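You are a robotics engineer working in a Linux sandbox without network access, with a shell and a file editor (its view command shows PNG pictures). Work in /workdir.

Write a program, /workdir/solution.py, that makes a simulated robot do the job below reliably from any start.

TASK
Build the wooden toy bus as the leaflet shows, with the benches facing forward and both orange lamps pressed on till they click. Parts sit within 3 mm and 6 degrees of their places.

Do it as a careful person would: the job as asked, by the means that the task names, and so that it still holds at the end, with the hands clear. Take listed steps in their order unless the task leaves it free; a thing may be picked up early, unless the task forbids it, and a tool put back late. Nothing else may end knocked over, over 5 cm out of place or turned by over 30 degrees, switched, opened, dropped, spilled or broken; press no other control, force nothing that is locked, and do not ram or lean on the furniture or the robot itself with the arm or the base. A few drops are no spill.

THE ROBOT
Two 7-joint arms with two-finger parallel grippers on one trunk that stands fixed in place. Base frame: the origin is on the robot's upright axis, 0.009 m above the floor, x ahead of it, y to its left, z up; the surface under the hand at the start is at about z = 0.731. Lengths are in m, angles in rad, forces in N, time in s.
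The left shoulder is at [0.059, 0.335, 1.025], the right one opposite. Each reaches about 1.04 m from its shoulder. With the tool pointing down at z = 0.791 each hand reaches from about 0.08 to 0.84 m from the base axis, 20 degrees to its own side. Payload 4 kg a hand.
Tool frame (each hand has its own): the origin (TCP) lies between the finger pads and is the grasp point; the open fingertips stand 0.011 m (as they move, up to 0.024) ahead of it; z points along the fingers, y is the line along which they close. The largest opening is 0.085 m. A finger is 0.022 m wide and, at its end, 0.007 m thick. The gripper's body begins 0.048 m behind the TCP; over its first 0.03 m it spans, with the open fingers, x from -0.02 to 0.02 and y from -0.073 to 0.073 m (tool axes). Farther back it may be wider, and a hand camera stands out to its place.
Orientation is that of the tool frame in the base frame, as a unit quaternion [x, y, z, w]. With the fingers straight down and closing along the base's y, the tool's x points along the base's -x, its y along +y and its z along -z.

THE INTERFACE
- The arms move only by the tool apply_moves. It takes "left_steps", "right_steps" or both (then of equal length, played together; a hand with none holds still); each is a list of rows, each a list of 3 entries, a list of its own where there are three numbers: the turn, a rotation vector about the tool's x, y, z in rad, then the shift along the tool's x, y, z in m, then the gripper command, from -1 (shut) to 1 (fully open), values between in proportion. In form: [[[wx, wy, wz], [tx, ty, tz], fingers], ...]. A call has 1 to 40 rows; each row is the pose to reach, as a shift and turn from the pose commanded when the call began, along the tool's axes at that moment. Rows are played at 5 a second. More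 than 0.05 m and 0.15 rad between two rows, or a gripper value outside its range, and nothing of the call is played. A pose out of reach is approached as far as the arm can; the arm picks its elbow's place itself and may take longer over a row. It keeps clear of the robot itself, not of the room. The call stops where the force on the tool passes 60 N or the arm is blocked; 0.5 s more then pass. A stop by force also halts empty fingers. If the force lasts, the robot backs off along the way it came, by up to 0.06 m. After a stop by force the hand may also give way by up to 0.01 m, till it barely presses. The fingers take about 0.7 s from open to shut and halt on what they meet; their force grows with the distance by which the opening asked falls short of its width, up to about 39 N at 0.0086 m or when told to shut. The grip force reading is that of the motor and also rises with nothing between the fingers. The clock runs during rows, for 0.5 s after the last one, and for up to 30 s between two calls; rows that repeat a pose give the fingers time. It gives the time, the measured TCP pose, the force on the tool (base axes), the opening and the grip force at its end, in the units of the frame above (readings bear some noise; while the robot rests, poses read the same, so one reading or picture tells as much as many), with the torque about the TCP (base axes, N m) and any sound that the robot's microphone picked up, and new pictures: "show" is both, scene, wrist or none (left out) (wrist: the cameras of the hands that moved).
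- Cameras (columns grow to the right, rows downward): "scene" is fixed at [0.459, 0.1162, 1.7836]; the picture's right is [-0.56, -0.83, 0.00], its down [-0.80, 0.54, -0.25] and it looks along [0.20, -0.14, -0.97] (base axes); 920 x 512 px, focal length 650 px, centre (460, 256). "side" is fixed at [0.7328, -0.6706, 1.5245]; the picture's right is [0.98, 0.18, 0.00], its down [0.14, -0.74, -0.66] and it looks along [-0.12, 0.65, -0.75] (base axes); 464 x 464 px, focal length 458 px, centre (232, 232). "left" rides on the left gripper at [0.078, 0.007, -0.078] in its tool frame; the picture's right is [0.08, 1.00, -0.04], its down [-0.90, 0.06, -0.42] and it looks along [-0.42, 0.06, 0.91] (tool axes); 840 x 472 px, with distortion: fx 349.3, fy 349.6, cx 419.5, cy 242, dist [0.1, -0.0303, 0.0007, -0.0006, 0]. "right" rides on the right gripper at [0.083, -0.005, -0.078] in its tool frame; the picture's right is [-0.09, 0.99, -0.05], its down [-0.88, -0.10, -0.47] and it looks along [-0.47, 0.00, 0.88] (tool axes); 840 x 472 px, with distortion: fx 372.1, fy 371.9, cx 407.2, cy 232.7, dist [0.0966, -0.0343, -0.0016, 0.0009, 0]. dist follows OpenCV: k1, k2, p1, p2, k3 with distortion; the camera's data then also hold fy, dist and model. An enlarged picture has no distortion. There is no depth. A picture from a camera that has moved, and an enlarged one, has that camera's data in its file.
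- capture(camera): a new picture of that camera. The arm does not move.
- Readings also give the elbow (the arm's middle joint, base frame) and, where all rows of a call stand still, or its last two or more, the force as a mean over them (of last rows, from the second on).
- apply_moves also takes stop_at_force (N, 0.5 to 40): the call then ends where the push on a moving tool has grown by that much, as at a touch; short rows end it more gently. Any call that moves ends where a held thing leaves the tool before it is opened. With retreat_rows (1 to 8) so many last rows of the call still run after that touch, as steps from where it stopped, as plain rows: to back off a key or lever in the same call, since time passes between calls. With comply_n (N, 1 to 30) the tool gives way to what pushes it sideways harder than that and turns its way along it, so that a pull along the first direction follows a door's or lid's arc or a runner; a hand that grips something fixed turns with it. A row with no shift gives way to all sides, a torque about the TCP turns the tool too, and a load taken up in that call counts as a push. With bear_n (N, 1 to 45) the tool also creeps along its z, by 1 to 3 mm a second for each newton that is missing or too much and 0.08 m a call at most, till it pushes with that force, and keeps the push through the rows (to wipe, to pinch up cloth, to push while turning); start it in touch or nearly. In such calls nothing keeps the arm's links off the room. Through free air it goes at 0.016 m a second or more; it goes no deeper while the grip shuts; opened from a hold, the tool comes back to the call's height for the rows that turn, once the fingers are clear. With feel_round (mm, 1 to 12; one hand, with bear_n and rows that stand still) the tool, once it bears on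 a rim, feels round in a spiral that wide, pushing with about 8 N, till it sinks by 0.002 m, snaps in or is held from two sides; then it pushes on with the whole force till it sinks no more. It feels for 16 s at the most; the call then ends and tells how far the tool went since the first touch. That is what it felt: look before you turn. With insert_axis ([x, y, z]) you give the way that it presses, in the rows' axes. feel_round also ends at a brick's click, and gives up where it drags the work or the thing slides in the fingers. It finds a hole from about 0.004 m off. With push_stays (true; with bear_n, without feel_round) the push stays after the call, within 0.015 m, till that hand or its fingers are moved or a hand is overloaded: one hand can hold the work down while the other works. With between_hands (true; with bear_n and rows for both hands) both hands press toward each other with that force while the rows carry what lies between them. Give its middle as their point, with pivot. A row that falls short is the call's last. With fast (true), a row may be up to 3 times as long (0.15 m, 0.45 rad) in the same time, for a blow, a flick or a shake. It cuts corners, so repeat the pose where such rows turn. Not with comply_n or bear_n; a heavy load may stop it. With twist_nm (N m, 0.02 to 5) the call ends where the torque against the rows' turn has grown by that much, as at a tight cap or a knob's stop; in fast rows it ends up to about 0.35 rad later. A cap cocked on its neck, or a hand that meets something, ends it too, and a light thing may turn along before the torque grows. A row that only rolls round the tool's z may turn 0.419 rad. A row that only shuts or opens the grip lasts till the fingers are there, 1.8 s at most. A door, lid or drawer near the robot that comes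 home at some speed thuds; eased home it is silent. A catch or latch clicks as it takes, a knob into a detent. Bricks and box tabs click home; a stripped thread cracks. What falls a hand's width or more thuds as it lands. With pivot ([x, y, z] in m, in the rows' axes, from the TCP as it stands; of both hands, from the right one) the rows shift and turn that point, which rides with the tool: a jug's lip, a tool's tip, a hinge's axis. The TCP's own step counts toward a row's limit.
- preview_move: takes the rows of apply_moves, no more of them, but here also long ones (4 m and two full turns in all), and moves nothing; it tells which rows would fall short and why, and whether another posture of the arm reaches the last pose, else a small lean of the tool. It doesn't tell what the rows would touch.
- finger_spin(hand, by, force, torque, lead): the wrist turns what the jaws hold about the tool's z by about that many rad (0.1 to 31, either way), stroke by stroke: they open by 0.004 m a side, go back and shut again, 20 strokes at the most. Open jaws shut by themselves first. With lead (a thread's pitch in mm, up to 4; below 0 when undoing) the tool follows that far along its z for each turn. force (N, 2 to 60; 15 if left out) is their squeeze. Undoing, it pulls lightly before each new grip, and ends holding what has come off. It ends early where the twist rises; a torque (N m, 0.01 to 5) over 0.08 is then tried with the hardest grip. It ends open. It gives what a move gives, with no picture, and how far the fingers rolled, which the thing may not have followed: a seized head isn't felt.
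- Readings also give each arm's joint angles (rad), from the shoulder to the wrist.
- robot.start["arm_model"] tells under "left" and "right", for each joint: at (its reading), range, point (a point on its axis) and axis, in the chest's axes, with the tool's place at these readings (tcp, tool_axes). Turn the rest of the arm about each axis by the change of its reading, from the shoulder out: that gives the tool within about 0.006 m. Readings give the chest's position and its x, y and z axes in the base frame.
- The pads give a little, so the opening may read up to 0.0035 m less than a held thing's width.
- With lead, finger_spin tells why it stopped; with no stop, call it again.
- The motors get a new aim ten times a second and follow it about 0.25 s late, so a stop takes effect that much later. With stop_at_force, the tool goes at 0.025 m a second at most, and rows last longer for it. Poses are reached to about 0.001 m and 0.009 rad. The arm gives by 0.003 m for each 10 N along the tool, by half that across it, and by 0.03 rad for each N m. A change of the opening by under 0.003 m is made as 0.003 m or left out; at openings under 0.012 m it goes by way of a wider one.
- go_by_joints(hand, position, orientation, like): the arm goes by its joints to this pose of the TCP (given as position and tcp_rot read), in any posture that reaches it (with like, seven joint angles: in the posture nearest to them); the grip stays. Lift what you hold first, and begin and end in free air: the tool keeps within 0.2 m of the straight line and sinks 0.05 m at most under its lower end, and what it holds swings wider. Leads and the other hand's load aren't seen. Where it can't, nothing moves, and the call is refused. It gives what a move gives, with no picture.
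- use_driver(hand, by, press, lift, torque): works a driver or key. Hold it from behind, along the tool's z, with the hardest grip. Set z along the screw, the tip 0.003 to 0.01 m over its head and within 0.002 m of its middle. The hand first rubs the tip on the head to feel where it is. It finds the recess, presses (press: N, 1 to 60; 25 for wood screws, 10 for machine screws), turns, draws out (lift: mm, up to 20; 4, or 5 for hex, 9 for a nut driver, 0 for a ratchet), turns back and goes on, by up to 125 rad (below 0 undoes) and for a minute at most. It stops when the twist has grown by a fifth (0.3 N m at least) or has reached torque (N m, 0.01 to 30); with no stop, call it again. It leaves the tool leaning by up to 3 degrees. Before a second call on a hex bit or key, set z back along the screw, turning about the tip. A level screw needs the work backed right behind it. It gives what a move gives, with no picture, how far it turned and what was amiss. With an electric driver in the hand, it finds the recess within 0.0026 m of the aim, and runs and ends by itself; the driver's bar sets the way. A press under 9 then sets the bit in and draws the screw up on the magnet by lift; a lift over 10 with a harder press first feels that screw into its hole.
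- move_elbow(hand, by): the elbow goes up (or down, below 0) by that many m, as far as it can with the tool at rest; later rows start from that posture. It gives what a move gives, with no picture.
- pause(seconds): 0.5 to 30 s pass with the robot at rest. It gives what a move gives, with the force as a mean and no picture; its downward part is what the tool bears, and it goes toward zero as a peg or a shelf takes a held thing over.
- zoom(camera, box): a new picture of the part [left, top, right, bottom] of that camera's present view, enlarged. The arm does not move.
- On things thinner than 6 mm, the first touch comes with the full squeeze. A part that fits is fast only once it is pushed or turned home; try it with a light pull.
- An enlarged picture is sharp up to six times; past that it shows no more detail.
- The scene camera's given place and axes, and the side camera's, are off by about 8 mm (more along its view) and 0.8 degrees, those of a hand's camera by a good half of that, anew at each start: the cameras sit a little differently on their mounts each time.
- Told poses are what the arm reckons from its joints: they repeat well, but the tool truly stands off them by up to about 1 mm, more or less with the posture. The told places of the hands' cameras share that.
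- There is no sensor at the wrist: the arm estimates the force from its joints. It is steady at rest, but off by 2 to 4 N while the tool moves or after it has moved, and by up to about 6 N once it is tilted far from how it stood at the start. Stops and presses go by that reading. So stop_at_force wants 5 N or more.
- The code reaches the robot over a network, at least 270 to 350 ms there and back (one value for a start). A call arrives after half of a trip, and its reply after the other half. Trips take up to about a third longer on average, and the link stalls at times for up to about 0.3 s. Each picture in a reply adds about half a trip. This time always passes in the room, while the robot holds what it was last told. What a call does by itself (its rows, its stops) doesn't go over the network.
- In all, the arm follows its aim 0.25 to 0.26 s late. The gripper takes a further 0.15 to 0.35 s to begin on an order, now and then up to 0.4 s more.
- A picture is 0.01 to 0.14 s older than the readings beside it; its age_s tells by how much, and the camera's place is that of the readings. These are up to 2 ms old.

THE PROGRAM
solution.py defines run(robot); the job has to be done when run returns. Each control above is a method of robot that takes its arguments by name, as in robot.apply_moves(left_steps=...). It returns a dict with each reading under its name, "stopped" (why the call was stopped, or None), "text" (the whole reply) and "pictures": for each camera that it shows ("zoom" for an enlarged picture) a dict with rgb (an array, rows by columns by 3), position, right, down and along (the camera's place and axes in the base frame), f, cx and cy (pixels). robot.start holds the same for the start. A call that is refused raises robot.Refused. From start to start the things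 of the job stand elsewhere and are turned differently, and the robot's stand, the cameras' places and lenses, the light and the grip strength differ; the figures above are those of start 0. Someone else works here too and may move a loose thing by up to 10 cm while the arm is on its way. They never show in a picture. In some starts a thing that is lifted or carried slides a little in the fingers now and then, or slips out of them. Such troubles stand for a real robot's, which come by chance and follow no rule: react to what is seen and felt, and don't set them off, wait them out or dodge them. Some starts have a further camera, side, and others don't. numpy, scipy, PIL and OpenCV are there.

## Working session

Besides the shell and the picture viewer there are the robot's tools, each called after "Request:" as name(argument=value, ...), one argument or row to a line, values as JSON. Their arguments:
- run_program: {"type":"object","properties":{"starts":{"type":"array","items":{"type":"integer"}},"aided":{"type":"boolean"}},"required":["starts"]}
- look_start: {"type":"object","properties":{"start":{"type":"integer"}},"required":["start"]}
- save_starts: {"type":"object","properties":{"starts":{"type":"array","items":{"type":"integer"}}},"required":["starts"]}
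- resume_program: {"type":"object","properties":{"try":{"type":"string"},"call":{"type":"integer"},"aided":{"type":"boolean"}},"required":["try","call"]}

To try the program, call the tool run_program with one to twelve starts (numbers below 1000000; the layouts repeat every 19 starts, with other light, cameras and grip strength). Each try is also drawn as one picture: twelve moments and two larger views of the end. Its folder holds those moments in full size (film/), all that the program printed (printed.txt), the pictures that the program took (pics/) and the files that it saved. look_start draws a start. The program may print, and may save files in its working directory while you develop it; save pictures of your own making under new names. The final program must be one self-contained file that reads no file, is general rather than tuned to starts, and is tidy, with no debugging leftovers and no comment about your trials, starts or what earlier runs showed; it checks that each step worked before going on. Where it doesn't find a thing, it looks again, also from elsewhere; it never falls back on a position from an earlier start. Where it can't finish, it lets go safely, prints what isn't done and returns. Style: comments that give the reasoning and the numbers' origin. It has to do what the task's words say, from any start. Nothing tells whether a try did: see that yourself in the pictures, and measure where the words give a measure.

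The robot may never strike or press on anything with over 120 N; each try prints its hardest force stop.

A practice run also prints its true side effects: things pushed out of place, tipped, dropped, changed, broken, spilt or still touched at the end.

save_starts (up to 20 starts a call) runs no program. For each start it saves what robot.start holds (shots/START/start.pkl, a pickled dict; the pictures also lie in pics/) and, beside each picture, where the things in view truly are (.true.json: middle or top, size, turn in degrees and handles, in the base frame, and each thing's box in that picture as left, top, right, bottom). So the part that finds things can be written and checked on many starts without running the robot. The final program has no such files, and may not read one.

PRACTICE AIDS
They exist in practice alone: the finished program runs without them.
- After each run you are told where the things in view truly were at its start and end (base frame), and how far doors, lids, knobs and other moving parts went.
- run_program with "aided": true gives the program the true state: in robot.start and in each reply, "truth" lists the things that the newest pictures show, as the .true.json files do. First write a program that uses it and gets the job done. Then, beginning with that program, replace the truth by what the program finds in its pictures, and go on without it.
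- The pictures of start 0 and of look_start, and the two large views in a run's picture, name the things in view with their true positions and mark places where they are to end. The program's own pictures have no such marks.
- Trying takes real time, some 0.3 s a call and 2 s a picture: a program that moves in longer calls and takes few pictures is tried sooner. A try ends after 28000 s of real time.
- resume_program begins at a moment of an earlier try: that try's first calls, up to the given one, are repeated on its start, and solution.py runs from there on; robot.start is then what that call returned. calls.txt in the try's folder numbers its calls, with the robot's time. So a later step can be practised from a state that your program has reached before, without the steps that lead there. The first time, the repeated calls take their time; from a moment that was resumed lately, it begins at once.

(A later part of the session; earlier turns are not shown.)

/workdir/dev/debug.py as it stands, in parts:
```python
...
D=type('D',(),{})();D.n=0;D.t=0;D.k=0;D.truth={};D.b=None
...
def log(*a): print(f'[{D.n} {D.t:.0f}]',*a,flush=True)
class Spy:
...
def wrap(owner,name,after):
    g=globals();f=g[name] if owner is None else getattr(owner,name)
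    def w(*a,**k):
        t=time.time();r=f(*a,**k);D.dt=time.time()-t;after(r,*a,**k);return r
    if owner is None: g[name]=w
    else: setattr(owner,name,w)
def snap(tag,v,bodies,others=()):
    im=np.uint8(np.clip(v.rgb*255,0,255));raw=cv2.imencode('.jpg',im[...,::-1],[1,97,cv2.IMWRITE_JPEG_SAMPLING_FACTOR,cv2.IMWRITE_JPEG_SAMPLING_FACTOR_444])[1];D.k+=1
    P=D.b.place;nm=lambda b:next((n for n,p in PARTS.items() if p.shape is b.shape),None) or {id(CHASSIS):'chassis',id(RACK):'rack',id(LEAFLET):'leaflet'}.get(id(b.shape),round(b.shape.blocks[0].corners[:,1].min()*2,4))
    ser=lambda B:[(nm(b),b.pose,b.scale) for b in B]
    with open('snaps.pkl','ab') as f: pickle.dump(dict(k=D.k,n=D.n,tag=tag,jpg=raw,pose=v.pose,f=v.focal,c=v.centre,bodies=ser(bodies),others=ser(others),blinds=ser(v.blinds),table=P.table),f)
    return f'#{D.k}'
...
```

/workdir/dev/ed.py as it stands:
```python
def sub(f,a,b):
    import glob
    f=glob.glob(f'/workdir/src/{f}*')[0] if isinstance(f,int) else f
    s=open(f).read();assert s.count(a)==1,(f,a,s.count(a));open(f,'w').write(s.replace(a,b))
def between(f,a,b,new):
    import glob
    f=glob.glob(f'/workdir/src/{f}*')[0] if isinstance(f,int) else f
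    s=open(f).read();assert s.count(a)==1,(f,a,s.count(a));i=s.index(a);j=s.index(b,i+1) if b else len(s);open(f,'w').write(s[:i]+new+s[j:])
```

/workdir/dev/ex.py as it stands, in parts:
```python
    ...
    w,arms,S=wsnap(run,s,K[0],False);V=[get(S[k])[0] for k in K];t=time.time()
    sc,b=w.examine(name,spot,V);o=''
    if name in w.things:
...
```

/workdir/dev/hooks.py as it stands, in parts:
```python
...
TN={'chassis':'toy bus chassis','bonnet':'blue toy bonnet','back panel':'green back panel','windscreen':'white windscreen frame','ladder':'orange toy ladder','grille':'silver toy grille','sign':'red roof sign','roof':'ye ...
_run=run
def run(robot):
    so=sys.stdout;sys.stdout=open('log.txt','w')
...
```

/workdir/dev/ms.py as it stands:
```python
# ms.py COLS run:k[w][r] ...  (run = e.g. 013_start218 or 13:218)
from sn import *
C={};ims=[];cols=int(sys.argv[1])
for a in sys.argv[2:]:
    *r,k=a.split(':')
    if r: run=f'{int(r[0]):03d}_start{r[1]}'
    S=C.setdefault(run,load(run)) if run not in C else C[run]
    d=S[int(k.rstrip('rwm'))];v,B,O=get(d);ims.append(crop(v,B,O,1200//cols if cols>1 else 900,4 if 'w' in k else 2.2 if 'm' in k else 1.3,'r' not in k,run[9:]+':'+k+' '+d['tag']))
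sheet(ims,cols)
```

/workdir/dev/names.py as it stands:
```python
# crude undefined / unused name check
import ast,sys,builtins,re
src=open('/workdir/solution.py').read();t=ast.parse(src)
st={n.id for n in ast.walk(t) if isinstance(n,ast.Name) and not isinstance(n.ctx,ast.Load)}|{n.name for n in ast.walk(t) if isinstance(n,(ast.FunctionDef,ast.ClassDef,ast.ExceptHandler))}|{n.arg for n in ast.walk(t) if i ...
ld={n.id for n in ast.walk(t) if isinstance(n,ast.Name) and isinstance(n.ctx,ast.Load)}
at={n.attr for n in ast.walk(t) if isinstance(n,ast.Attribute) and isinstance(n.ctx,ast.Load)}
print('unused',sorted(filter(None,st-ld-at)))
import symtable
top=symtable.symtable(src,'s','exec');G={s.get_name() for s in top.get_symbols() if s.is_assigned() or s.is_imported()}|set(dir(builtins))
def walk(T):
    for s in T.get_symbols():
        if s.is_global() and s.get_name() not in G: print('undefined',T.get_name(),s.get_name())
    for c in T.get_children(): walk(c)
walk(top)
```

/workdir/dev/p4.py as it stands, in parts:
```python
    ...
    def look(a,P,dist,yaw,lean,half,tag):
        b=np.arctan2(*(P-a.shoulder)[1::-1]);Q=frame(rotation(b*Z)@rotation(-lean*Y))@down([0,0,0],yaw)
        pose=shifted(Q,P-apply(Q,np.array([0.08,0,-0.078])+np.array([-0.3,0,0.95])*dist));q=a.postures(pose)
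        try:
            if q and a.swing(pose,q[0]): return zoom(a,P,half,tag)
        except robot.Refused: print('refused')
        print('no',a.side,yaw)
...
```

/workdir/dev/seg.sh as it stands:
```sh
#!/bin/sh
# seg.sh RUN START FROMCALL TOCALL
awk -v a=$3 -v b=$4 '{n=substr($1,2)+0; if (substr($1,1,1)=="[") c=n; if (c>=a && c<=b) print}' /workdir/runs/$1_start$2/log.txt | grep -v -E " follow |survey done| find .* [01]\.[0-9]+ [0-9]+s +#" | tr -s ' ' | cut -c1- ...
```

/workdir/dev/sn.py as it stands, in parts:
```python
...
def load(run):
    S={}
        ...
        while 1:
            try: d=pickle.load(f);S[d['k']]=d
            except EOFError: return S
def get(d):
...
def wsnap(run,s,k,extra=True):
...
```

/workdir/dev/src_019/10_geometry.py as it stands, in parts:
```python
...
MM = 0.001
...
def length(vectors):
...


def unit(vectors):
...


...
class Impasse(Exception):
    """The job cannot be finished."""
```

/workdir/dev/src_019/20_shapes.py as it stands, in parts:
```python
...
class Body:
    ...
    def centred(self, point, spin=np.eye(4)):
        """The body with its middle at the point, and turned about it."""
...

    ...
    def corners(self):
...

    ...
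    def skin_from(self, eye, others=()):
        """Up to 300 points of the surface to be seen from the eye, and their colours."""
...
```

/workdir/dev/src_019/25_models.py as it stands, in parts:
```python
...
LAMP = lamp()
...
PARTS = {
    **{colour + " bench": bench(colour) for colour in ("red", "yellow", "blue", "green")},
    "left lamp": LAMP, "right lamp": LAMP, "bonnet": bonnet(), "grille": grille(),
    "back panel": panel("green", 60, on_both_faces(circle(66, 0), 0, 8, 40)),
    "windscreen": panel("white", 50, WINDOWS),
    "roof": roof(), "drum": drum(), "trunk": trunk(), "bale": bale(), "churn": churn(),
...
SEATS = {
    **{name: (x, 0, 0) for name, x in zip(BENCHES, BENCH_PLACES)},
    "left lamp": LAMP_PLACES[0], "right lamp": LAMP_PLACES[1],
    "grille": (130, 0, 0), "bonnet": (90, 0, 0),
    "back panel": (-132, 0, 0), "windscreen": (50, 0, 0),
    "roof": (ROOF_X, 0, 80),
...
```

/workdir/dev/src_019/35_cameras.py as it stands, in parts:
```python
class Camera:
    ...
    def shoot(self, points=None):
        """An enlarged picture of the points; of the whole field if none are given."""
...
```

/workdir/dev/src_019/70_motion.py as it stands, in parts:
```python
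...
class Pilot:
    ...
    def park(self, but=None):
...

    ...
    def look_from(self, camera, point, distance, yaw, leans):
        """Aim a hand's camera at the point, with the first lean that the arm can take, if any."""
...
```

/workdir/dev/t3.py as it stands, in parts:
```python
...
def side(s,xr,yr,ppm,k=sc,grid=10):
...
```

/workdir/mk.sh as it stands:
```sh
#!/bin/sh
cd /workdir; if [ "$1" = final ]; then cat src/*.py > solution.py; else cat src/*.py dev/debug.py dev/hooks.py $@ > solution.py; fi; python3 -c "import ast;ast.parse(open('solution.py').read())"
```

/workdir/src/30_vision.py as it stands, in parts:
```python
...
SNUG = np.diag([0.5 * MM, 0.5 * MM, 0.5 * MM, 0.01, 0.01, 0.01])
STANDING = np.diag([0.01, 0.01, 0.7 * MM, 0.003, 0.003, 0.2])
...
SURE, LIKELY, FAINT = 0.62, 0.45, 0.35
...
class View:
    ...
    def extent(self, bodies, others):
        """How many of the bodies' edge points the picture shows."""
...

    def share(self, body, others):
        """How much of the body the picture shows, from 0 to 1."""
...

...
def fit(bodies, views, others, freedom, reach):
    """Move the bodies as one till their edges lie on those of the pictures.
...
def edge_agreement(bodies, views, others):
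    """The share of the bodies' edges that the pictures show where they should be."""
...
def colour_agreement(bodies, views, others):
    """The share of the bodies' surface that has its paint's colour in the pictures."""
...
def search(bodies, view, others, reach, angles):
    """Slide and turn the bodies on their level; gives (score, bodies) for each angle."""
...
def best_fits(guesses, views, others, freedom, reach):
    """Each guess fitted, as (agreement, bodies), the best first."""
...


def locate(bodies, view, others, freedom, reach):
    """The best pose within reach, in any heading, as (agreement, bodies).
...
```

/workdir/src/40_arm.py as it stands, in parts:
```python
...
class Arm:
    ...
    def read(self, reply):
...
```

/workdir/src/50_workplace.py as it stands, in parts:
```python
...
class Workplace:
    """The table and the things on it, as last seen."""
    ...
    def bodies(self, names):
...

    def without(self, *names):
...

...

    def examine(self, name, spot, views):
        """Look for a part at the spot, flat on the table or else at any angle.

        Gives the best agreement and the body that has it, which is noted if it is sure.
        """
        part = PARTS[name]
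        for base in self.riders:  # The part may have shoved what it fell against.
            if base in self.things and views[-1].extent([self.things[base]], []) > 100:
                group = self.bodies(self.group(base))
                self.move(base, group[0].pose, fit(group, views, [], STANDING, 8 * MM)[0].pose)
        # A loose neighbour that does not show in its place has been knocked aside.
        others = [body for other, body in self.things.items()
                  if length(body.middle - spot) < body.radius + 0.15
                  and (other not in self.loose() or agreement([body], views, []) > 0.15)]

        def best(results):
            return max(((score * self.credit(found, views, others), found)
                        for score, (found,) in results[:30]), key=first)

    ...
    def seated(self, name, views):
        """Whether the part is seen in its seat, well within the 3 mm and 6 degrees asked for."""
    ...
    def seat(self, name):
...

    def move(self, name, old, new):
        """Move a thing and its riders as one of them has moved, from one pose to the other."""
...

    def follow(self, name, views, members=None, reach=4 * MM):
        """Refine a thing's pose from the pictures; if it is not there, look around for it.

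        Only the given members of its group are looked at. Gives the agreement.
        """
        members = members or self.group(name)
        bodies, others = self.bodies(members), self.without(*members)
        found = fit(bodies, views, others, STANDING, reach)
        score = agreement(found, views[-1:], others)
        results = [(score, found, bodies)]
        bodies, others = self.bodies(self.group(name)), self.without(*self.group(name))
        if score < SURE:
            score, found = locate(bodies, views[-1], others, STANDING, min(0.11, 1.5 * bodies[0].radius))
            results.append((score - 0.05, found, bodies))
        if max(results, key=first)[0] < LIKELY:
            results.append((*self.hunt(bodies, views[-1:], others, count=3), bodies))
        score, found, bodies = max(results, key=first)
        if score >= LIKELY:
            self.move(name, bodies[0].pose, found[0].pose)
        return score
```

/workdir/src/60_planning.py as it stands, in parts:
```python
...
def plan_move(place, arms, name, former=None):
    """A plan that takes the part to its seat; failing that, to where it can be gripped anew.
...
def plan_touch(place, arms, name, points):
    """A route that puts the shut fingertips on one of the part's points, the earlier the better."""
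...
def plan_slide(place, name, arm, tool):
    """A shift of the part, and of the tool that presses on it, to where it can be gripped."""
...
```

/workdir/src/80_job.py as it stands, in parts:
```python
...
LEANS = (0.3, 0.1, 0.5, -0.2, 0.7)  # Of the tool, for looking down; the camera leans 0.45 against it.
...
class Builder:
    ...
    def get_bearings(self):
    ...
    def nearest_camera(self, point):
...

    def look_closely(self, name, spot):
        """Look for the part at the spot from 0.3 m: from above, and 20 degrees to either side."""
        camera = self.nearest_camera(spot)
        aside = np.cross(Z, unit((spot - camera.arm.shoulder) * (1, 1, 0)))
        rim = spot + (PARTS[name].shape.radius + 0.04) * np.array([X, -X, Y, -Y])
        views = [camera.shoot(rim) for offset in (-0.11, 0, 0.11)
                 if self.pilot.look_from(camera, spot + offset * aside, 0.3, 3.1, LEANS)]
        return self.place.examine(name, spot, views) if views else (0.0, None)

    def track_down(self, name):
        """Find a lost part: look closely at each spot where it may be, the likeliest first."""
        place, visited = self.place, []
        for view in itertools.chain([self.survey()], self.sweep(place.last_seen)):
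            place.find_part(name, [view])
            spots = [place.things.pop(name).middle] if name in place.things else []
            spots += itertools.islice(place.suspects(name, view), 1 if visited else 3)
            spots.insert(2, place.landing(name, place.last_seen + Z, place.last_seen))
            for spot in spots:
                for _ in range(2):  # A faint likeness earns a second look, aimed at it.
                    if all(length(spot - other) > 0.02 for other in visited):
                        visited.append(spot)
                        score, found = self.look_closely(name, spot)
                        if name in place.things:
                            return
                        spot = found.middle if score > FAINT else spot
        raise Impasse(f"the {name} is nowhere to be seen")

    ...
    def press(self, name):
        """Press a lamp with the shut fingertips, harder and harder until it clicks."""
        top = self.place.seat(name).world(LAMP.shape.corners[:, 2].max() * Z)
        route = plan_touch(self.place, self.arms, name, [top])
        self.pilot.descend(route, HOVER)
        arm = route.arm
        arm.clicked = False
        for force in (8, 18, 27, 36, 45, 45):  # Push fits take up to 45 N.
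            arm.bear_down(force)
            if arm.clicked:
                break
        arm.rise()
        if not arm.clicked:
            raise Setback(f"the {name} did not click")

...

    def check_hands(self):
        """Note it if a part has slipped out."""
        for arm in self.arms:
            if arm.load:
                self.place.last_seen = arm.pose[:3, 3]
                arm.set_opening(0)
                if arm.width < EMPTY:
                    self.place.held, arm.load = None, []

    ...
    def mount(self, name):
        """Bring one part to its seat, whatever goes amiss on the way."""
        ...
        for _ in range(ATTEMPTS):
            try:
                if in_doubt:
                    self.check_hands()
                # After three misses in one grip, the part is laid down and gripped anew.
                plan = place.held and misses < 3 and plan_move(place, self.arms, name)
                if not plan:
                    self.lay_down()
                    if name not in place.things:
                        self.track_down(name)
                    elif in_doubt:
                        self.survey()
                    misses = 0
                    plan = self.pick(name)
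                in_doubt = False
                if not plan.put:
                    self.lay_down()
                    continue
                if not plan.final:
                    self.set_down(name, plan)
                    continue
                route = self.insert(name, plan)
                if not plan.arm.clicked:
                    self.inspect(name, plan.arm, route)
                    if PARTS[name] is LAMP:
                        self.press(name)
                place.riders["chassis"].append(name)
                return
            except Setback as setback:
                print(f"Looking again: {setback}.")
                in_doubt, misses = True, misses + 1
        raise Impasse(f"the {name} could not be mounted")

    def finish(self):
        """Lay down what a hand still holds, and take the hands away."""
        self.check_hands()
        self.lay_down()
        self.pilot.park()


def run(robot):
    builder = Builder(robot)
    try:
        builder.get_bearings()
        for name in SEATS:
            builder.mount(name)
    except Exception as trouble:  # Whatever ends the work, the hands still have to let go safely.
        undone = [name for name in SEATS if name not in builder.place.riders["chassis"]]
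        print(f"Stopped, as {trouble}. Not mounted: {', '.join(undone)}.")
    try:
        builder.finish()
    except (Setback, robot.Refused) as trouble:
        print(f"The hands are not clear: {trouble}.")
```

View /tmp/o.png

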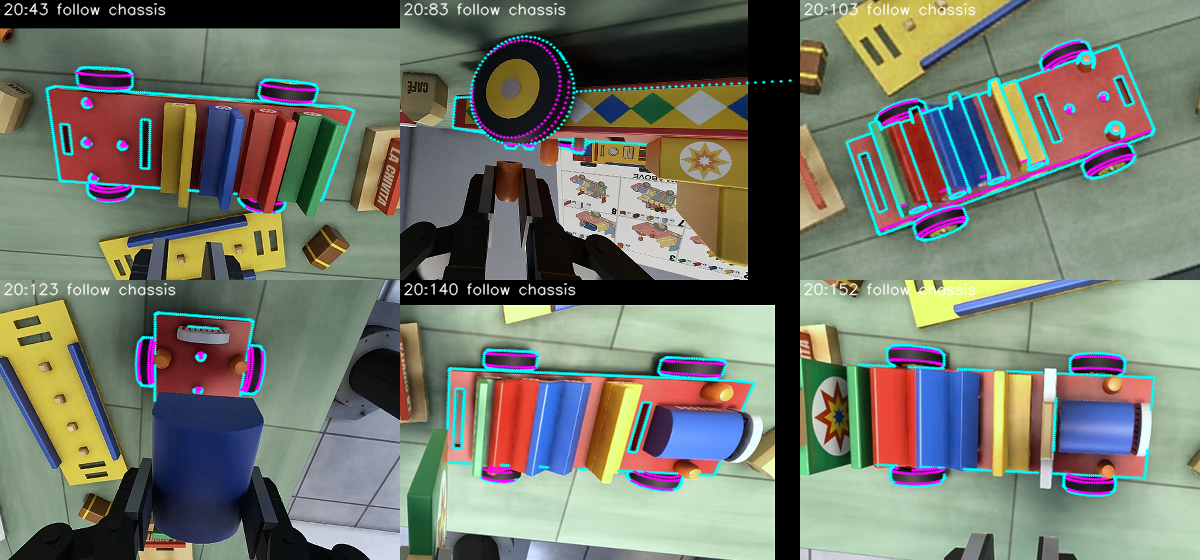

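```bash
cd /workdir && dev/seg.sh 019 20 320 350 | cut -c1-150; sed -n 322,350p runs/019_start20/calls.txt | cut -c1-200; timeout 200 python3 dev/ms.py 3 19:20:89w 96w 97w 98w 100w 102
```

```text
[320 776] EXAMINE grille True flat [685.5 28.5 748.3] 0.90 [684.2 28.8 748.2] [ 1. -0. 0.] 7s true [684. 29. 748.] #93 #94 #95
[320 776] plan grille left 2.1 w44 o85 lean 0/0 RELAY 1s
[324 786] confirm 0.93/0.93 #96
[324 786] plan grille left 2.1 w44 o85 lean 0/0 RELAY 1s
[326 790] near [-0.1 0.1 0.1 -0. 0.1 1.6] 0.88 #97
[327 795] guarded True [ 0.1 0.6 -0. 1.6 1.1 1.4] [-1.6, -0.2, 0.5]
[329 800] picked width 44.3 43.8
[332 805] grip [0.1 0.1 0. 0.2 0.6 0.6] 0.29 #98
[334 811] guarded True [-0.1 -0.6 1.9 -3.8 -4.6 -4.6] [-2.2, -2.3, 2.1]
[336 815] plan grille right 3.7 w44 o60 lean 60/30 0s
[341 830] confirm 0.96/0.96 #99
[341 830] plan grille right 3.5 w44 o60 lean 60/30 0s
[343 833] near [ 0. 0.1 0.1 0. -0.2 -0.4] 0.95 #100
[344 837] guarded True [ 0.2 0.2 -0.1 0.5 0.2 0.8] [0.5, -0.6, -0.9]
[346 843] picked width 43.7 43.8
[349 851] grip [-0.4 0.2 -0. -0.9 -7.5 0.3] 0.80 #101
322 786.2 s apply_moves
323 786.5 s zoom
324 787.1 s zoom
325 790.1 s apply_moves
326 790.4 s zoom
327 794.9 s apply_moves
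328 797.4 s apply_moves
329 800.4 s apply_moves
330 804.0 s apply_moves
331 805.4 s apply_moves
332 805.8 s zoom
333 808.1 s apply_moves
334 811.1 s apply_moves
335 813.0 s apply_moves
336 815.4 s apply_moves
337 820.9 s go_by_joints
338 827.0 s go_by_joints
339 829.9 s apply_moves
340 830.2 s zoom
341 830.7 s zoom
342 833.2 s apply_moves
343 833.5 s zoom
344 836.8 s apply_moves
345 839.1 s apply_moves
346 842.7 s apply_moves
347 850.4 s go_by_joints
348 851.4 s apply_moves
349 851.8 s zoom
350 868.8 s go_by_joints
```

View /tmp/o.png

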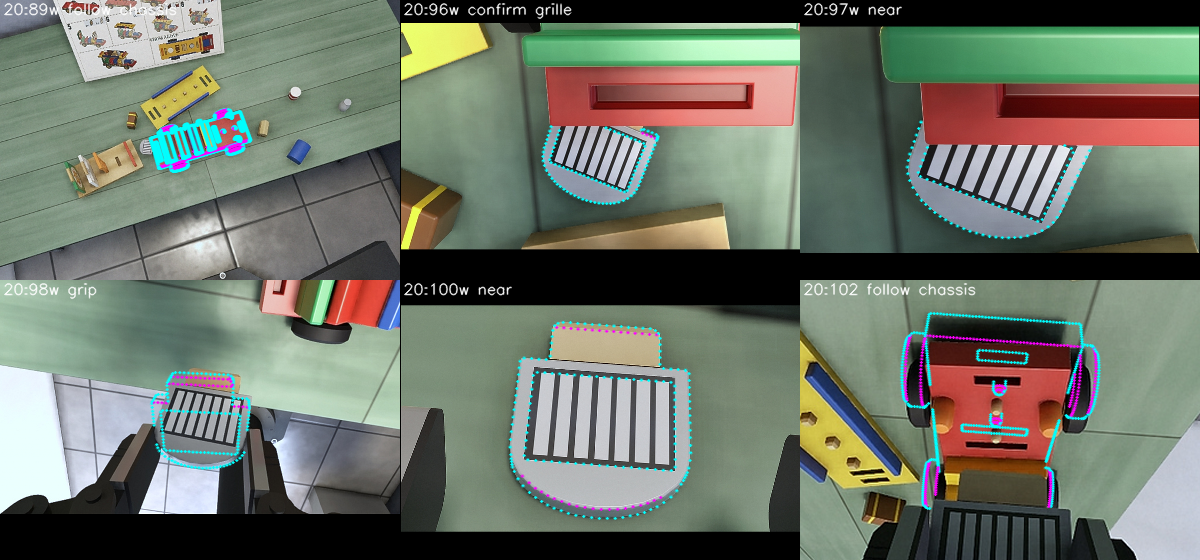

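```bash
cd /workdir && cat src/60_planning.py
```

```text
# ---------------------------------------------------------------------------
# Planning: which hand takes a part in which grip, and on which way.
# ---------------------------------------------------------------------------

Grip = collections.namedtuple("Grip", "cost pose width")  # pose: the tool in the part's frame.
# A route runs from the carrying height down to the grip; joints is the posture at its top.
Route = collections.namedtuple("Route", "cost arm body path joints opening")
Plan = collections.namedtuple("Plan", "cost arm grip pick put final")
FAR, NEAR, HOVER = -6, -3, -2  # Places on a route's path from which the camera looks.
STEEPEST = 1.1  # Leaning further than this, the hand's body comes too near the table.
EYE = np.array([0.08, 0, -0.078])  # About where a hand's camera rides in the tool frame.
SIGHT = unit(0.022 * Z - EYE)  # From there to the fingertips.
LONGEST = 0.727  # From shoulder to wrist, with the elbow all but straight.
LIFT = 0.02  # Frees a part from the rack.
SPARE = 0.016  # So much wider than a part the fingers open, which leaves room for errors.


@functools.cache
def grips(part, scale):
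    """Each hold from all sides in steps of 15 degrees, with the camera on either side."""
    cloud, found = scale * part.shape.cloud, []
    for hold, step, roll in itertools.product(part.holds, (*range(24), 0.5, -0.5), (1, -1)):
        point, axis, width, bite, cost = hold
        width = width * MM * scale
        ahead = rotation(axis * step * np.pi / 12) @ (np.cross(axis, Y) if axis[2] else -Z)
        axes = np.column_stack([np.cross(roll * axis, ahead), roll * axis, ahead])
        # What lies low on the table can only be had with the pads' ends or corners.
        for aside, depth, extra in ((0, bite, 0), (0, bite / 2, 0.5), (5, 4.5, 0.7), (-5, 4.5, 0.7),
                                    (7.5, 2, 1.5), (-7.5, 2, 1.5)):
            if width < WIDEST - 2.5 * MM:
                pose = frame(axes, np.array(point) * MM * scale
                             - axes @ (aside * MM, 0, fingertip(width) - depth * MM))
                if hand(pose, width + 3 * MM).clearance(cloud) > 0.5 * MM:
                    found.append(Grip(cost + extra, pose, width))
    return found


class Obstacles:
    """The surfaces of all things but those left out, as points sorted by height."""

    def __init__(self, place, *left_out):
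        self.bodies = bodies = place.without(*left_out)
        points = np.vstack([np.zeros(3), *(body.cloud() for body in bodies)])
        self.points = points[np.argsort(points[:, 2])]
        self.columns = self.points.T.copy()
        self.table = place.table
        self.top = max((body.corners()[:, 2].max() for body in bodies if body.shape is not LEAFLET),
                       default=place.table)

    def gaps(self, body):
        """How near each block of the body comes to any thing, up to 10 mm."""
        gaps = []
        for block in body.shape.blocks:
            corners = body.world(block.corners)
            low, high = corners.min(axis=0) - 0.01, corners.max(axis=0) + 0.01
            layer = slice(*np.searchsorted(self.columns[2], (low[2], high[2])))
            x, y, _ = self.columns[:, layer]
            near = self.points[layer][(x > low[0]) & (x < high[0]) & (y > low[1]) & (y < high[1])]
            gaps.append(block.distance(body.local(near)).min(initial=0.01) if len(near) else 0.01)
        return np.array(gaps)

    def room(self, pose, opening):
        """What the hand has to spare, beyond 1 mm at the fingers and 4 mm elsewhere."""
        body = hand(pose, opening)
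        margins = np.array([MM if block.middle[2] > -0.02 else 4 * MM for block in body.shape.blocks])
        lowest = np.array([(block.corners @ pose[2, :3]).min() for block in body.shape.blocks])
        if pose[2, 3] + (lowest - margins).min() < self.table:
            return -1.0
        return (self.gaps(body) - margins).min()

    def hidden(self, body, pose):
        """The share of the body that the things hide from the camera of a hand at the pose."""
        points, eye = body.world(body.shape.skin[::len(body.shape.skin) // 30]), apply(pose, EYE)
        return np.any([other.hides(points, eye) for other in self.bodies], axis=0).mean()

    def passable(self, pose, opening, load):
        """Whether the hand stays clear, and what it carries (bodies in the tool frame)."""
        return self.room(pose, opening) > 0 and all(
            self.gaps(body).min() > 2 * MM for body in moved(load, pose))


def way_up(arm, low, lift, height):
    """Straight up by lift, then back along the tool, which keeps the place in the camera's view."""
    path = [low, shifted(low, lift * Z)]
    stretch = max(0.7, arm.stretch(path[1]))
    while len(path) < -FAR or path[-1][2, 3] < height:
        pose = shifted(path[-1], 0.03 * (-low[:3, 2] if len(path) < -FAR else Z))
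        inward = unit((arm.shoulder - apply(pose, arm.wrist)) * (1, 1, 0))
        pose = shifted(pose, 1.2 * max(0.0, arm.stretch(pose) - stretch) * inward)
        path.append(shifted(pose, np.clip(NEAREST - apply(pose, arm.wrist)[0], 0, 0.03) * X))
    return path


def cheapest(bounds, evaluate, near_enough=0.1):
    """The cheapest result over an array's indices; none can cost less than its bound."""
    best = None
    for index in zip(*np.unravel_index(np.argsort(bounds, axis=None), bounds.shape)):
        if bounds[index] >= (best.cost - near_enough if best else np.inf):
            break
        result = evaluate(*index)
        if result and (not best or result.cost < best.cost):
            best = result
    return best


class Station:
    """A place at which a part is taken or left, and the routes to it by arm and grip.

    The part goes straight up or down by lift, and the fingers open wider than it by spare.
    With a swivel, they come at it askew by that angle, and turn it as they close.
    """

    def __init__(self, part, arms, choices, obstacles, body, lift, spare, swivel=0.0):
        self.arms, self.grips, self.obstacles, self.body = arms, choices, obstacles, body
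        self.lift, self.spare, self.swivel, self.routes = lift, spare, swivel, {}
        poses = np.array(part.alike(spun(body.middle, swivel) @ body.pose))
        self.bodies = [body.at(pose) for pose in poses]
        tools = poses @ np.array([grip.pose for grip in choices])[:, None]
        lowest = np.array([(hand(np.eye(4), grip.width).shape.corners @ row[:, 2, :3].T).min(axis=0)
                           for grip, row in zip(choices, tools)]) + tools[..., 2, 3]
        lean, slant = np.arccos(-tools[..., 2, 2].clip(-1, 1)), np.abs(tools[..., 2, 1])
        possible = (lean < STEEPEST) & (lowest > obstacles.table + MM) & (
            slant < np.minimum(0.6, slant.min(axis=1, keepdims=True) + 0.1))
        # An upright tool, level fingers, a steep view, a bent arm and little turning are surest.
        flat = np.maximum(0, np.arccos(-tools[..., 2, :3] @ SIGHT) - 0.7)
        self.costs = np.zeros((len(arms), *lean.shape))
        for costs, arm in zip(self.costs, arms):
            wrists = tools[..., :3, :3] @ arm.wrist + tools[..., :3, 3]
            stretch = length(wrists + lift * Z - arm.shoulder)
            turning = length((tools - arm.pose)[..., :3, 0])
            costs[:] = np.where(
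                possible & (stretch < LONGEST) & (wrists[..., 0] > NEAREST),
                0.8 * lean + 2 * slant + 2.5 * flat ** 2 + 4 * np.maximum(0, stretch - 0.66)
                + 0.08 * turning, np.inf)
        self.bounds = self.costs.min(axis=2)

    def route(self, a, g):
        """The best route for the arm and the grip with these numbers, or None."""
        if (a, g) not in self.routes:
            best = cheapest(self.costs[a, g], lambda i: self.trace(
                self.arms[a], self.grips[g], self.bodies[i], self.costs[a, g, i]),
                0.1 if len(self.bodies) <= 2 else 0.4)
            self.routes[a, g], self.bounds[a, g] = best, best.cost if best else np.inf
        return self.routes[a, g]

    def any_route(self):
        return cheapest(self.bounds, self.route, np.inf)

    def trace(self, arm, grip, body, cost):
        """The route on which hand and part stay clear and the joints in range, or None."""
        obstacles, low = self.obstacles, body.pose @ grip.pose
        load = [body.at(inverse(grip.pose))] if grip.width else []
        if obstacles.room(low, grip.width) < 0:
            return None
        for spare in (self.spare, self.spare / 2, 0.005):
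            opening = min(WIDEST, grip.width + max(spare, 0.005))
            room = obstacles.room(low, opening)
            if room > 3 * MM:
                break
        if self.swivel:
            room = min(room, hand(low, opening).clearance(self.body.cloud()) - 2 * MM)
        cost += 60 * max(0, 5 * MM - room) + 25 * (grip.width + self.spare - opening)
        lowest = min(thing.corners()[:, 2].min() for thing in (body, hand(low, opening)))
        height = obstacles.top + 0.03 + low[2, 3] - lowest
        postures = arm.postures(low) if room > 0 else []
        for extra in (0, 0.03, 0.08) if postures else ():
            path = way_up(arm, low, self.lift + extra, height)
            rows = straight(low, path[1]) + path[2:]
            passed = next(filter(None, (arm.rehearse(joints, rows) for joints in postures[:3])), None)
            if passed and all(obstacles.passable(pose, opening, load) for pose in path[1:]):
                cost += 4 * extra + max(0, 0.45 - min(map(arm.slack, passed)))
                cost += 3 * sum(np.abs(path[-1] - pose).max() < 0.15 for pose in arm.barred)
                path.reverse()
                cost += sum(max(0, obstacles.hidden(body, path[stage]) - 0.6) for stage in (FAR, NEAR))
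                return Route(cost, arm, body, path, passed[-1], opening)
        return None


def connect(start, end, final):
    """The best plan from one station to the other, or None."""
    prices = np.add.outer([0.15 * arm.parked for arm in start.arms], [grip.cost for grip in start.grips])

    def evaluate(a, g):
        put = end.route(a, g)
        pick = put and start.route(a, g)
        return pick and Plan(prices[a, g] + pick.cost + put.cost, start.arms[a], start.grips[g],
                             pick, put, final)

    return cheapest(prices + start.bounds + end.bounds, evaluate)


def free_spots(place, part, obstacles, goal):
    """Places on the table with room for the part and the hand, those nearest the goal first."""
    grid = lattice(np.arange(0.3, 0.9, 0.02), np.arange(-0.7, 0.7, 0.02))
    room = cKDTree(obstacles.points[::3, :2]).query(grid)[0] - part.shape.radius
    spots = []
    for i in np.argsort(length(grid - goal[:2]) - 3 * np.minimum(room, 0.05)):
        if (room[i] > 0.012 and place.inland(grid[i]) > 0.05 + part.shape.radius / 2
                and all(length(grid[i] - spot) > 0.06 for spot in spots)):
            spots.append(grid[i])
            yield grid[i]


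def first_move(stations):
    """The first move of the cheapest chain from the first station to the last, or None."""
    last = len(stations) - 1
    prices = np.array([grip.cost + 2 for grip in stations[0].grips])  # Each move has its risk.
    while True:
        bounds = np.array([(station.bounds + prices / 2).ravel() for station in stations])
        totals, onward = dijkstra(np.array([(row + bounds).min(axis=1) for row in bounds]),
                                  indices=last, return_predecessors=True)
        if np.isinf(totals[0]):
            return None
        # A move that proves impossible leaves no finite bound, so the next chain avoids it.
        plans, here = [], 0
        while here != last and all(plans):
            plans.append(connect(stations[here], stations[onward[here]], onward[here] == last))
            here = onward[here]
        if all(plans):
            return plans[0]


def plan_move(place, arms, name, former=None):
    """A plan that takes the part to its seat; failing that, to where it can be gripped anew.

    A former plan's place for that is tried first. As a last resort the plan only picks the
    part up; where not even that can be done, there is none. A held part stays in its grip.
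    """
    part, seat, obstacles = PARTS[name], place.seat(name), Obstacles(place, name)
    held = [Grip(3.0, inverse(body.pose), arm.width) for arm in arms for body in arm.load]
    choices = held + grips(part, place.scale)
    station = functools.partial(Station, part, arms, choices, obstacles)
    target = station(seat, part.depth + 0.008, 0.008)

    def sources():
        if held:
            source, a = station(seat, 0, 0), int(not arms[0].load)
            source.bounds[:] = np.inf
            source.bounds[a, 0], source.routes[a, 0] = 0, Route(0, arms[a], seat, [], None, 0)
            yield source
            return
        body = place.things[name]
        yield station(body, max(LIFT, target.lift - length(body.middle - seat.middle)), SPARE)
        if place.freedom(name) is STANDING:
            yield from (station(body, LIFT, 0.05, angle) for angle in (0.35, -0.35, 0.7, -0.7))

    def spots(source):
        """Places on the table between the arms that bring and fetch the part."""
        if former and former.put and not former.final and obstacles.gaps(former.put.body).min() > 0.008:
            yield former.put.body.middle[:2]
        goal = (source.any_route().arm.shoulder + target.any_route().arm.shoulder) / 2 + 0.42 * X
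        yield from itertools.islice(free_spots(place, part, obstacles, goal), 10)

    def stopovers(spot):
        """The part at that spot, on each of its sides and in eight headings."""
        lying = [part.lying(rest, place.table, place.scale) for rest in part.rests]
        return [station(body.at(turn(angle * Z, (*spot, 0)) @ body.pose), LIFT, SPARE)
                for body in lying for angle in np.arange(8) * np.pi / 4]

    if not target.any_route():
        raise Setback(f"no grip can seat the {name}")
    resort = None
    for source in filter(Station.any_route, sources()):
        relays = (first_move([source, *stopovers(spot), target]) for spot in spots(source))
        plan = connect(source, target, True) or next(filter(None, relays), None)
        if plan or held:
            return plan
        resort = resort or connect(source, source, False)._replace(put=None)
    return resort


def plan_touch(place, arms, name, points):
    """A route that puts the shut fingertips on one of the part's points, the earlier the better."""
    body = place.things[name]
    tips = [Grip(0.05 * i, inverse(body.pose) @ turn(lean, point) @ downward(yaw, fingertip(0) * Z), 0)
            for i, point in enumerate(points) for lean in 0.35 * np.array([0 * Y, -Y, -2 * Y, X, -X])
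            for yaw in np.arange(12) * np.pi / 6]
    station = Station(PARTS[name], arms, tips, Obstacles(place, name), body, 0.012, 0)
    prices = np.array([tip.cost for tip in tips])

    def evaluate(a, g):
        route = station.route(a, g)
        return route and route._replace(cost=route.cost + prices[g], opening=0)

    route = cheapest(station.bounds + prices, evaluate)
    if not route:
        raise Setback(f"no hand reaches the {name}")
    return route


def plan_slide(place, name, arm, tool):
    """A shift of the part, and of the tool that presses on it, to where it can be gripped."""
    part, body, obstacles = PARTS[name], place.things[name], Obstacles(place, name)
    tree, squeeze = cKDTree(obstacles.points[:, :2]), min(0, obstacles.gaps(body).min()) - MM

    def free(shift):
        there = shifted(tool, shift)
        return (arm.stretch(there) < max(0.69, arm.stretch(tool)) and apply(there, arm.wrist)[0] > NEAREST
                and obstacles.gaps(body.centred(body.middle + shift)).min() > squeeze
                and obstacles.room(there, 0) > 0 and place.inland(body.middle + shift) > 0.02)

    def merit(shift):
        room = tree.query((body.cloud() + shift)[:, :2])[0].min()
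        return min(room, place.inland(body.middle + shift) - 0.02, 0.04) - 0.1 * length(shift)

    def grippable(shift):
        there = body.centred(body.middle + shift)
        return Station(part, [arm], grips(part, place.scale), obstacles, there, LIFT, SPARE).any_route()

    lines = [np.outer(np.arange(0.004, 0.13, 0.004), rotation(i * np.pi / 12 * Z) @ X) for i in range(24)]
    shifts = sorted((shift for line in lines for shift in list(itertools.takewhile(free, line))[:2:-5]),
                    key=merit, reverse=True)
    if not shifts:
        raise Setback(f"the {name} is hemmed in")
    return next(filter(grippable, shifts[:40]), shifts[0])
```

```bash
cd /workdir && cat > /tmp/e.py <<'E'
exec(open('dev/ed.py').read())
sub(60,'''    def route(self, a, g):''','''    @functools.cached_property
    def headroom(self):
        """How far the part can go straight up before it hooks under something."""
        body, gaps = self.body, self.obstacles.gaps
        squeeze = min(0, gaps(body).min()) - 1.5 * MM  # What it leans on may seem to cut into it.
        return next((height for height in np.arange(0.006, 0.12, 0.006)
                     if gaps(body.centred(body.middle + height * Z)).min() < squeeze), np.inf)

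    def route(self, a, g):''')
sub(60,'''        for extra in (0, 0.03, 0.08) if postures else ():
''','''        for extra in (0, 0.03, 0.08):
            if not postures or self.lift + extra > self.headroom:
                break
''')
sub(50,'''            score, found = locate(bodies, views[-1], others, STANDING, min(0.11, 1.5 * bodies[0].radius))
''','''            # A shove does not turn a thing end for end, however alike its two ends look.
            _, guess = max(search(bodies, views[-1], others, 0.11, np.linspace(-1.3, 1.3, 21)), key=first)
            score, found = best_fits([guess], views[-1:], others, STANDING, bodies[0].radius / 12)[0]
''')
sub(50,'''        for base in self.riders:  # The part may have shoved what it fell against.
            if base in self.things and views[-1].extent([self.things[base]], []) > 100:
                group = self.bodies(self.group(base))
                self.move(base, group[0].pose, fit(group, views, [], STANDING, 8 * MM)[0].pose)
''','')
sub(50,'''    def examine(self, name, spot, views):''','''    def refit(self, views):
        """Refit bus and rack where the views show them; a falling part may have shoved them."""
        for base in self.riders:
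            if base in self.things and views[-1].extent([self.things[base]], []) > 100:
                group = self.bodies(self.group(base))
                self.move(base, group[0].pose, fit(group, views, [], STANDING, 8 * MM)[0].pose)

    def examine(self, name, spot, views):''')
between(80,'''    def look_closely(self, name, spot):''','''    def track_down''','''    def look_closely(self, name, spot):
        """Views of a spot the size of the part, from 0.3 m: above it, and 20 degrees to either side."""
        camera = self.nearest_camera(spot)
        aside = np.cross(Z, unit((spot - camera.arm.shoulder) * (1, 1, 0)))
        rim = spot + (PARTS[name].shape.radius + 0.04) * np.array([X, -X, Y, -Y])
        views = [camera.shoot(rim) for offset in (-0.11, 0, 0.11)
                 if self.pilot.look_from(camera, spot + offset * aside, 0.3, 3.1, LEANS)]
        views = views or [self.scene.shoot(rim)]
        self.place.refit(views)
        return views

''')
sub(80,'''score, found = self.look_closely(name, spot)''','''score, found = place.examine(name, spot, self.look_closely(name, spot))''')
sub(80,'''        """Press a lamp with the shut fingertips, harder and harder until it clicks."""
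''','''        """If the part is a lamp, press it with the shut fingertips, harder and harder till it clicks."""
        if PARTS[name] is not LAMP:
            return
''')
sub(80,'''    def check_hands(self):''','''    def sits(self, name):
        """Whether the part is in its seat, by a close look from three sides."""
        return self.place.seated(name, self.look_closely(name, self.place.seat(name).middle))

    def review(self):
        """Look over the whole bus; a part that has been knocked out of its seat counts as undone."""
        place, mounted = self.place, self.place.riders["chassis"]
        self.pilot.park()
        place.follow("chassis", [self.scene.shoot()])
        view = self.scene.shoot(np.vstack([body.corners() for body in place.bodies(mounted)]))
        place.refit([view])
        for name in [name for name in mounted if PARTS[name] is not LAMP]:  # The lamps hold fast.
            body, others = place.things[name], place.without(name)
            found = fit([body], [view], others, SNUG, 2 * MM)
            doubtful = view.share(body, others) > 0.3 and edge_agreement(found, [view], others) < LIKELY
            if doubtful and not self.sits(name):
                print(f"The {name} has left its seat.")
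                mounted.remove(name)

    def check_hands(self):''')
sub(80,'''                    if name not in place.things:
                        self.track_down(name)
''','''                    if name not in place.things:
                        # What is lost over its seat may have dropped right into it.
                        offset = place.last_seen - place.seat(name).middle
                        if length(offset[:2]) < 0.04 and self.sits(name):
                            self.press(name)
                            return
                        self.track_down(name)
''')
sub(80,'''                    if PARTS[name] is LAMP:
                        self.press(name)
                place.riders["chassis"].append(name)
''','''                    self.press(name)
''')
sub(80,'''    def finish(self):''','''    def undone(self, names):
        return [name for name in names if name not in self.place.riders["chassis"]]

    def build(self, names):
        """Mount the parts in their order, and again those that do not stay."""
        for _ in range(3):
            for name in self.undone(names):
                self.mount(name)
                self.place.riders["chassis"].append(name)
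            self.review()
            if not self.undone(names):
                return
        raise Impasse("parts keep leaving their seats")

    def finish(self):''')
between(80,'''    builder = Builder(robot)''','''    try:
        builder.finish()''','''    builder, order = Builder(robot), list(SEATS)
    try:
        builder.get_bearings()
        builder.build(order[:order.index("roof")])  # These are looked over before the roof hides them.
        builder.build(order)
    except Exception as trouble:  # Whatever ends the work, the hands still have to let go safely.
        print(f"Stopped, as {trouble}. Not mounted: {', '.join(builder.undone(order)) or 'nothing'}.")
''')
sub('dev/ex.py','sc,b=w.examine(','w.refit(V);sc,b=w.examine(')
E
python3 /tmp/e.py; cat src/70_motion.py; cat dev/debug.py | cut -c1-200
```

```text
# ---------------------------------------------------------------------------
# Getting about. Only one arm works at a time; the other waits beside its shoulder.
# ---------------------------------------------------------------------------

# Out of the other arm's way and of the scene camera's, with the last joint near its middle.
PARKING = {"left": downward(3.0, (0.25, 0.6, 1.05)), "right": downward(1.5, (0.25, -0.6, 1.05))}


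def corrected(route, low):
    """The route moved so that it ends at low, as long as that is about what was planned."""
    change = twist_between(route.path[-1], low)
    if length(change[:3]) > 0.012 or length(change[3:]) > 0.12:
        raise Setback("things have shifted since the move was planned")
    return route._replace(path=[nudged(pose, change) for pose in route.path])


class Pilot:
    """Takes the hands from place to place above the things on the table."""

    def __init__(self, arms, place):
        self.arms, self.place = arms, place

    def travel(self, arm, pose, joints):
        """Go straight if that ends in the wanted posture, else by joints."""
        obstacles = Obstacles(self.place)

        def clear(poses):
            return all(obstacles.passable(pose, arm.width, arm.load) for pose in poses)

        rows = straight(arm.aim, pose)
        passed = arm.rehearse(arm.joints, rows)
        if passed and np.abs(passed[-1] - joints).max() < 0.3 and clear(rows[1:]):
            arm.go(rows)
            return
        # The joints take the hand along an arc; if that is not clear, it is drawn in and up.
        for detour in (0, 0.04, 0.1, 0.2):
            middle = (arm.joints + joints) / 2
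            halfway = arm.forward(middle)[0]
            via = shifted(halfway, detour * (Z - 0.7 * X))
            passed = arm.rehearse(middle, straight(halfway, via))
            if (passed and clear(arm.forward(between)[0] for end in (arm.joints, joints)
                                 for between in np.linspace(passed[-1], end, 8, endpoint=False))
                    and (not detour or arm.swing(via, passed[-1])) and arm.swing(pose, joints)):
                return
        arm.barred.append(pose)
        raise NoWay(f"the {arm.side} arm found no way")

    def park(self, but=None):
        for arm in self.arms:
            if arm is not but and not arm.parked:
                arm.rise()
                self.travel(arm, PARKING[arm.side], arm.postures(PARKING[arm.side])[0])
                arm.parked = True

    def send(self, arm, pose, joints):
        self.park(but=arm)
        arm.rise()
        arm.parked = False
        self.travel(arm, pose, joints)

    def descend(self, route, stage):
        """Go down the route to that stage, joining it on the way if the hand is close to it."""
        arm, path = route.arm, route.path[:stage + 1]
        offsets = np.array([twist_between(arm.aim, pose) for pose in path])
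        nearest = length(offsets[:, :3]).argmin()
        rows = straight(arm.aim, path[nearest]) + path[nearest + 1:]
        if (length(offsets[nearest, :3]) > 0.04 or length(offsets[nearest, 3:]) > 0.3
                or not arm.rehearse(arm.joints, rows + route.path[stage + 1:])):
            self.send(arm, path[0], route.joints)
            rows = path
        if not arm.load and abs(route.opening - arm.opening) > MM:
            arm.opening = route.opening
            rows += path[-1:] * (6 - len(rows))  # The fingers take up to 1.4 s.
        arm.way_back = route.path[::-1]
        arm.go(rows)

    def look_from(self, camera, point, distance, yaw, leans):
        """Aim a hand's camera at the point, with the first lean that the arm can take, if any."""
        arm, obstacles = camera.arm, Obstacles(self.place)
        bearing = np.arctan2(*(point - arm.shoulder)[1::-1])
        for further, lean in itertools.product((0, 0.08), leans):
            axes = turn(bearing * Z) @ turn(-lean * Y) @ downward(yaw)
            # A little above the picture's middle, the fingers are out of the way.
            aim = (distance + further) * (Z - 0.13 * Y)
            pose = shifted(axes, point - apply(axes @ camera.carried, aim))
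            postures = arm.postures(pose)
            if (postures and apply(pose, arm.wrist)[0] > NEAREST - 0.05
                    and obstacles.passable(shifted(pose, -0.03 * Z), arm.width, arm.load)):
                with contextlib.suppress(NoWay):
                    self.send(arm, pose, postures[0])
                    return True
        return False




# ======== dev wrapper ========
import pickle,time,sys,os
np.set_printoptions(precision=1,suppress=True,linewidth=200)
D=type('D',(),{})();D.n=0;D.t=0;D.k=0;D.truth={};D.b=None
D.w=time.time()
def log(*a): print(f'[{D.n} {D.t:.0f}]',*a,flush=True)
class Spy:
    def __init__(s,r): s.r=r;s.start=r.start;s.Refused=r.Refused
    def __getattr__(s,n):
        def f(**k):
            try: r=getattr(s.r,n)(**k)
            except s.Refused as e: log('REFUSED',n,e);raise
            D.n+=1;D.t=r.get('t',D.t)
            for t in r.get('truth',[]): D.truth[t['name']]=t
            if n not in('zoom','capture'):
                x=[l for l in r['text'].split('\n') if l.strip() and not l.startswith(('t:','left_','right_','chest')) and 'allow a turn' not in l]
                if r['stopped'] or x: log('  >',n,{a:b for a,b in k.items() if a in('bear_n','feel_round','stop_at_force')},' / '.join(x)[:330])
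            return r
        return f
def wrap(owner,name,after):
    g=globals();f=g[name] if owner is None else getattr(owner,name)
    def w(*a,**k):
        t=time.time();r=f(*a,**k);D.dt=time.time()-t;after(r,*a,**k);return r
    if owner is None: g[name]=w
    else: setattr(owner,name,w)
def snap(tag,v,bodies,others=()):
    im=np.uint8(np.clip(v.rgb*255,0,255));raw=cv2.imencode('.jpg',im[...,::-1],[1,97,cv2.IMWRITE_JPEG_SAMPLING_FACTOR,cv2.IMWRITE_JPEG_SAMPLING_FACTOR_444])[1];D.k+=1
    P=D.b.place;nm=lambda b:next((n for n,p in PARTS.items() if p.shape is b.shape),None) or {id(CHASSIS):'chassis',id(RACK):'rack',id(LEAFLET):'leaflet'}.get(id(b.shape),round(b.shape.blocks[0].corne
    ser=lambda B:[(nm(b),b.pose,b.scale) for b in B]
    with open('snaps.pkl','ab') as f: pickle.dump(dict(k=D.k,n=D.n,tag=tag,jpg=raw,pose=v.pose,f=v.focal,c=v.centre,bodies=ser(bodies),others=ser(others),blinds=ser(v.blinds),table=P.table),f)
    return f'#{D.k}'
def ln(p): return round(np.degrees(np.arccos(np.clip(-p[2,2],-1,1))))
def tw(a,b): return twist_between(a,b)*1e3
```

```bash
cd /workdir && cat > dev/probe.py <<'E'

# ---- probe: ask sits() before and after each mounting ----
import copy
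def probe(b,name,want):
    P=b.place;keep={k:copy.copy(v) for k,v in P.__dict__.items()};keep['riders']=copy.deepcopy(P.riders)
    r=b.sits(name);log('PROBE',name,want,r,D.last)
    if r!=want: print('PROBE WRONG',name,r)
    P.__dict__.update(keep)
_seated=Workplace.seated
def seated(w,n,V):
    r=_seated(w,n,V);O=w.without(n);f=fit([w.seat(n)],V,O,SNUG,2*MM)
    D.last=f'{edge_agreement(f,V,O):.2f} {colour_agreement(f,V,O):.2f} {len(V)}';return r
Workplace.seated=seated
_mount=Builder.mount
def mount(b,name):
    probe(b,name,False);_mount(b,name);probe(b,name,True)
Builder.mount=mount
E
cat > /tmp/e.py <<'E'
exec(open('dev/ed.py').read())
sub('dev/hooks.py','_run=run\n','''def arefit(r,w,V):
    if sys._getframe(2).f_code.co_name=='review':
        R=w.riders['chassis'];log('REVIEW',*[f'{n.replace(" ","_")}:{V[0].share(w.things[n],w.without(n)):.2f}:{edge_agreement(fit([w.things[n]],V,w.without(n),SNUG,2*MM),V,w.without(n)):.2f}' for n in R],snap('review',V[0],w.bodies(R),w.without(*R)))
wrap(Workplace,'refit',arefit)
_run=run
''')
E
python3 /tmp/e.py; ./mk.sh dev/probe.py; python3 dev/names.py; (timeout 500 python3 dev/ex.py 19 0 f 22:77 33:70 & timeout 500 python3 dev/ex.py 19 1 f 22:77 33:70; wait); cat > dev/t1.py <<'E'
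from sn import *
S=load('019_start20/')
for k in (236,254,261,263,298,313):
    v,B,O=get(S[k]);print(k,round(colour_agreement(B,[v],O),2),end=' | ')
S=load('017_start321/')
for k in (141,143):
    v,B,O=get(S[k]);print(k,round(colour_agreement(B,[v],O),2),end=' | ')
w,arms,S=wsnap(19,20,96);P=plan_move(w,arms,'grille');print(P and P.cost)
b=w.things['grille'];pts,_=b.skin_from(b.middle+Z);pts=pts[np.argsort(length((pts-b.middle)[:,:2]))];r=plan_touch(w,arms,'grille',pts[:len(pts)//2:len(pts)//24+1]);print(plan_slide(w,'grille',r.arm,r.path[-1])*1e3)
E
timeout 300 python3 dev/t1.py
```

```text
unused ['_', '__getattr__', 'fb', 'os', 'pl']
33 70 grille False 0.76 [-1. -0.  0.] [-0.  0. -1.] no grip can seat the grille 30s
22 77 grille False 0.73 [ 1. -0. -1.] [-0.   -0.01 -1.  ] no grip can seat the grille 30s
236 0.89 | 254 0.93 | 261 0.85 | 263 0.84 | 298 0.5 | 313 0.6 | 141 0.0 | 143 0.0 | Traceback (most recent call last):
  File "/workdir/dev/t1.py", line 8, in <module>
    w,arms,S=wsnap(19,20,96);P=plan_move(w,arms,'grille');print(P and P.cost)
                               ~~~~~~~~~^^^^^^^^^^^^^^^^^
  File "/workdir/src/60_planning.py", line 271, in plan_move
    raise Setback(f"no grip can seat the {name}")
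lib.Setback: no grip can seat the grille
```

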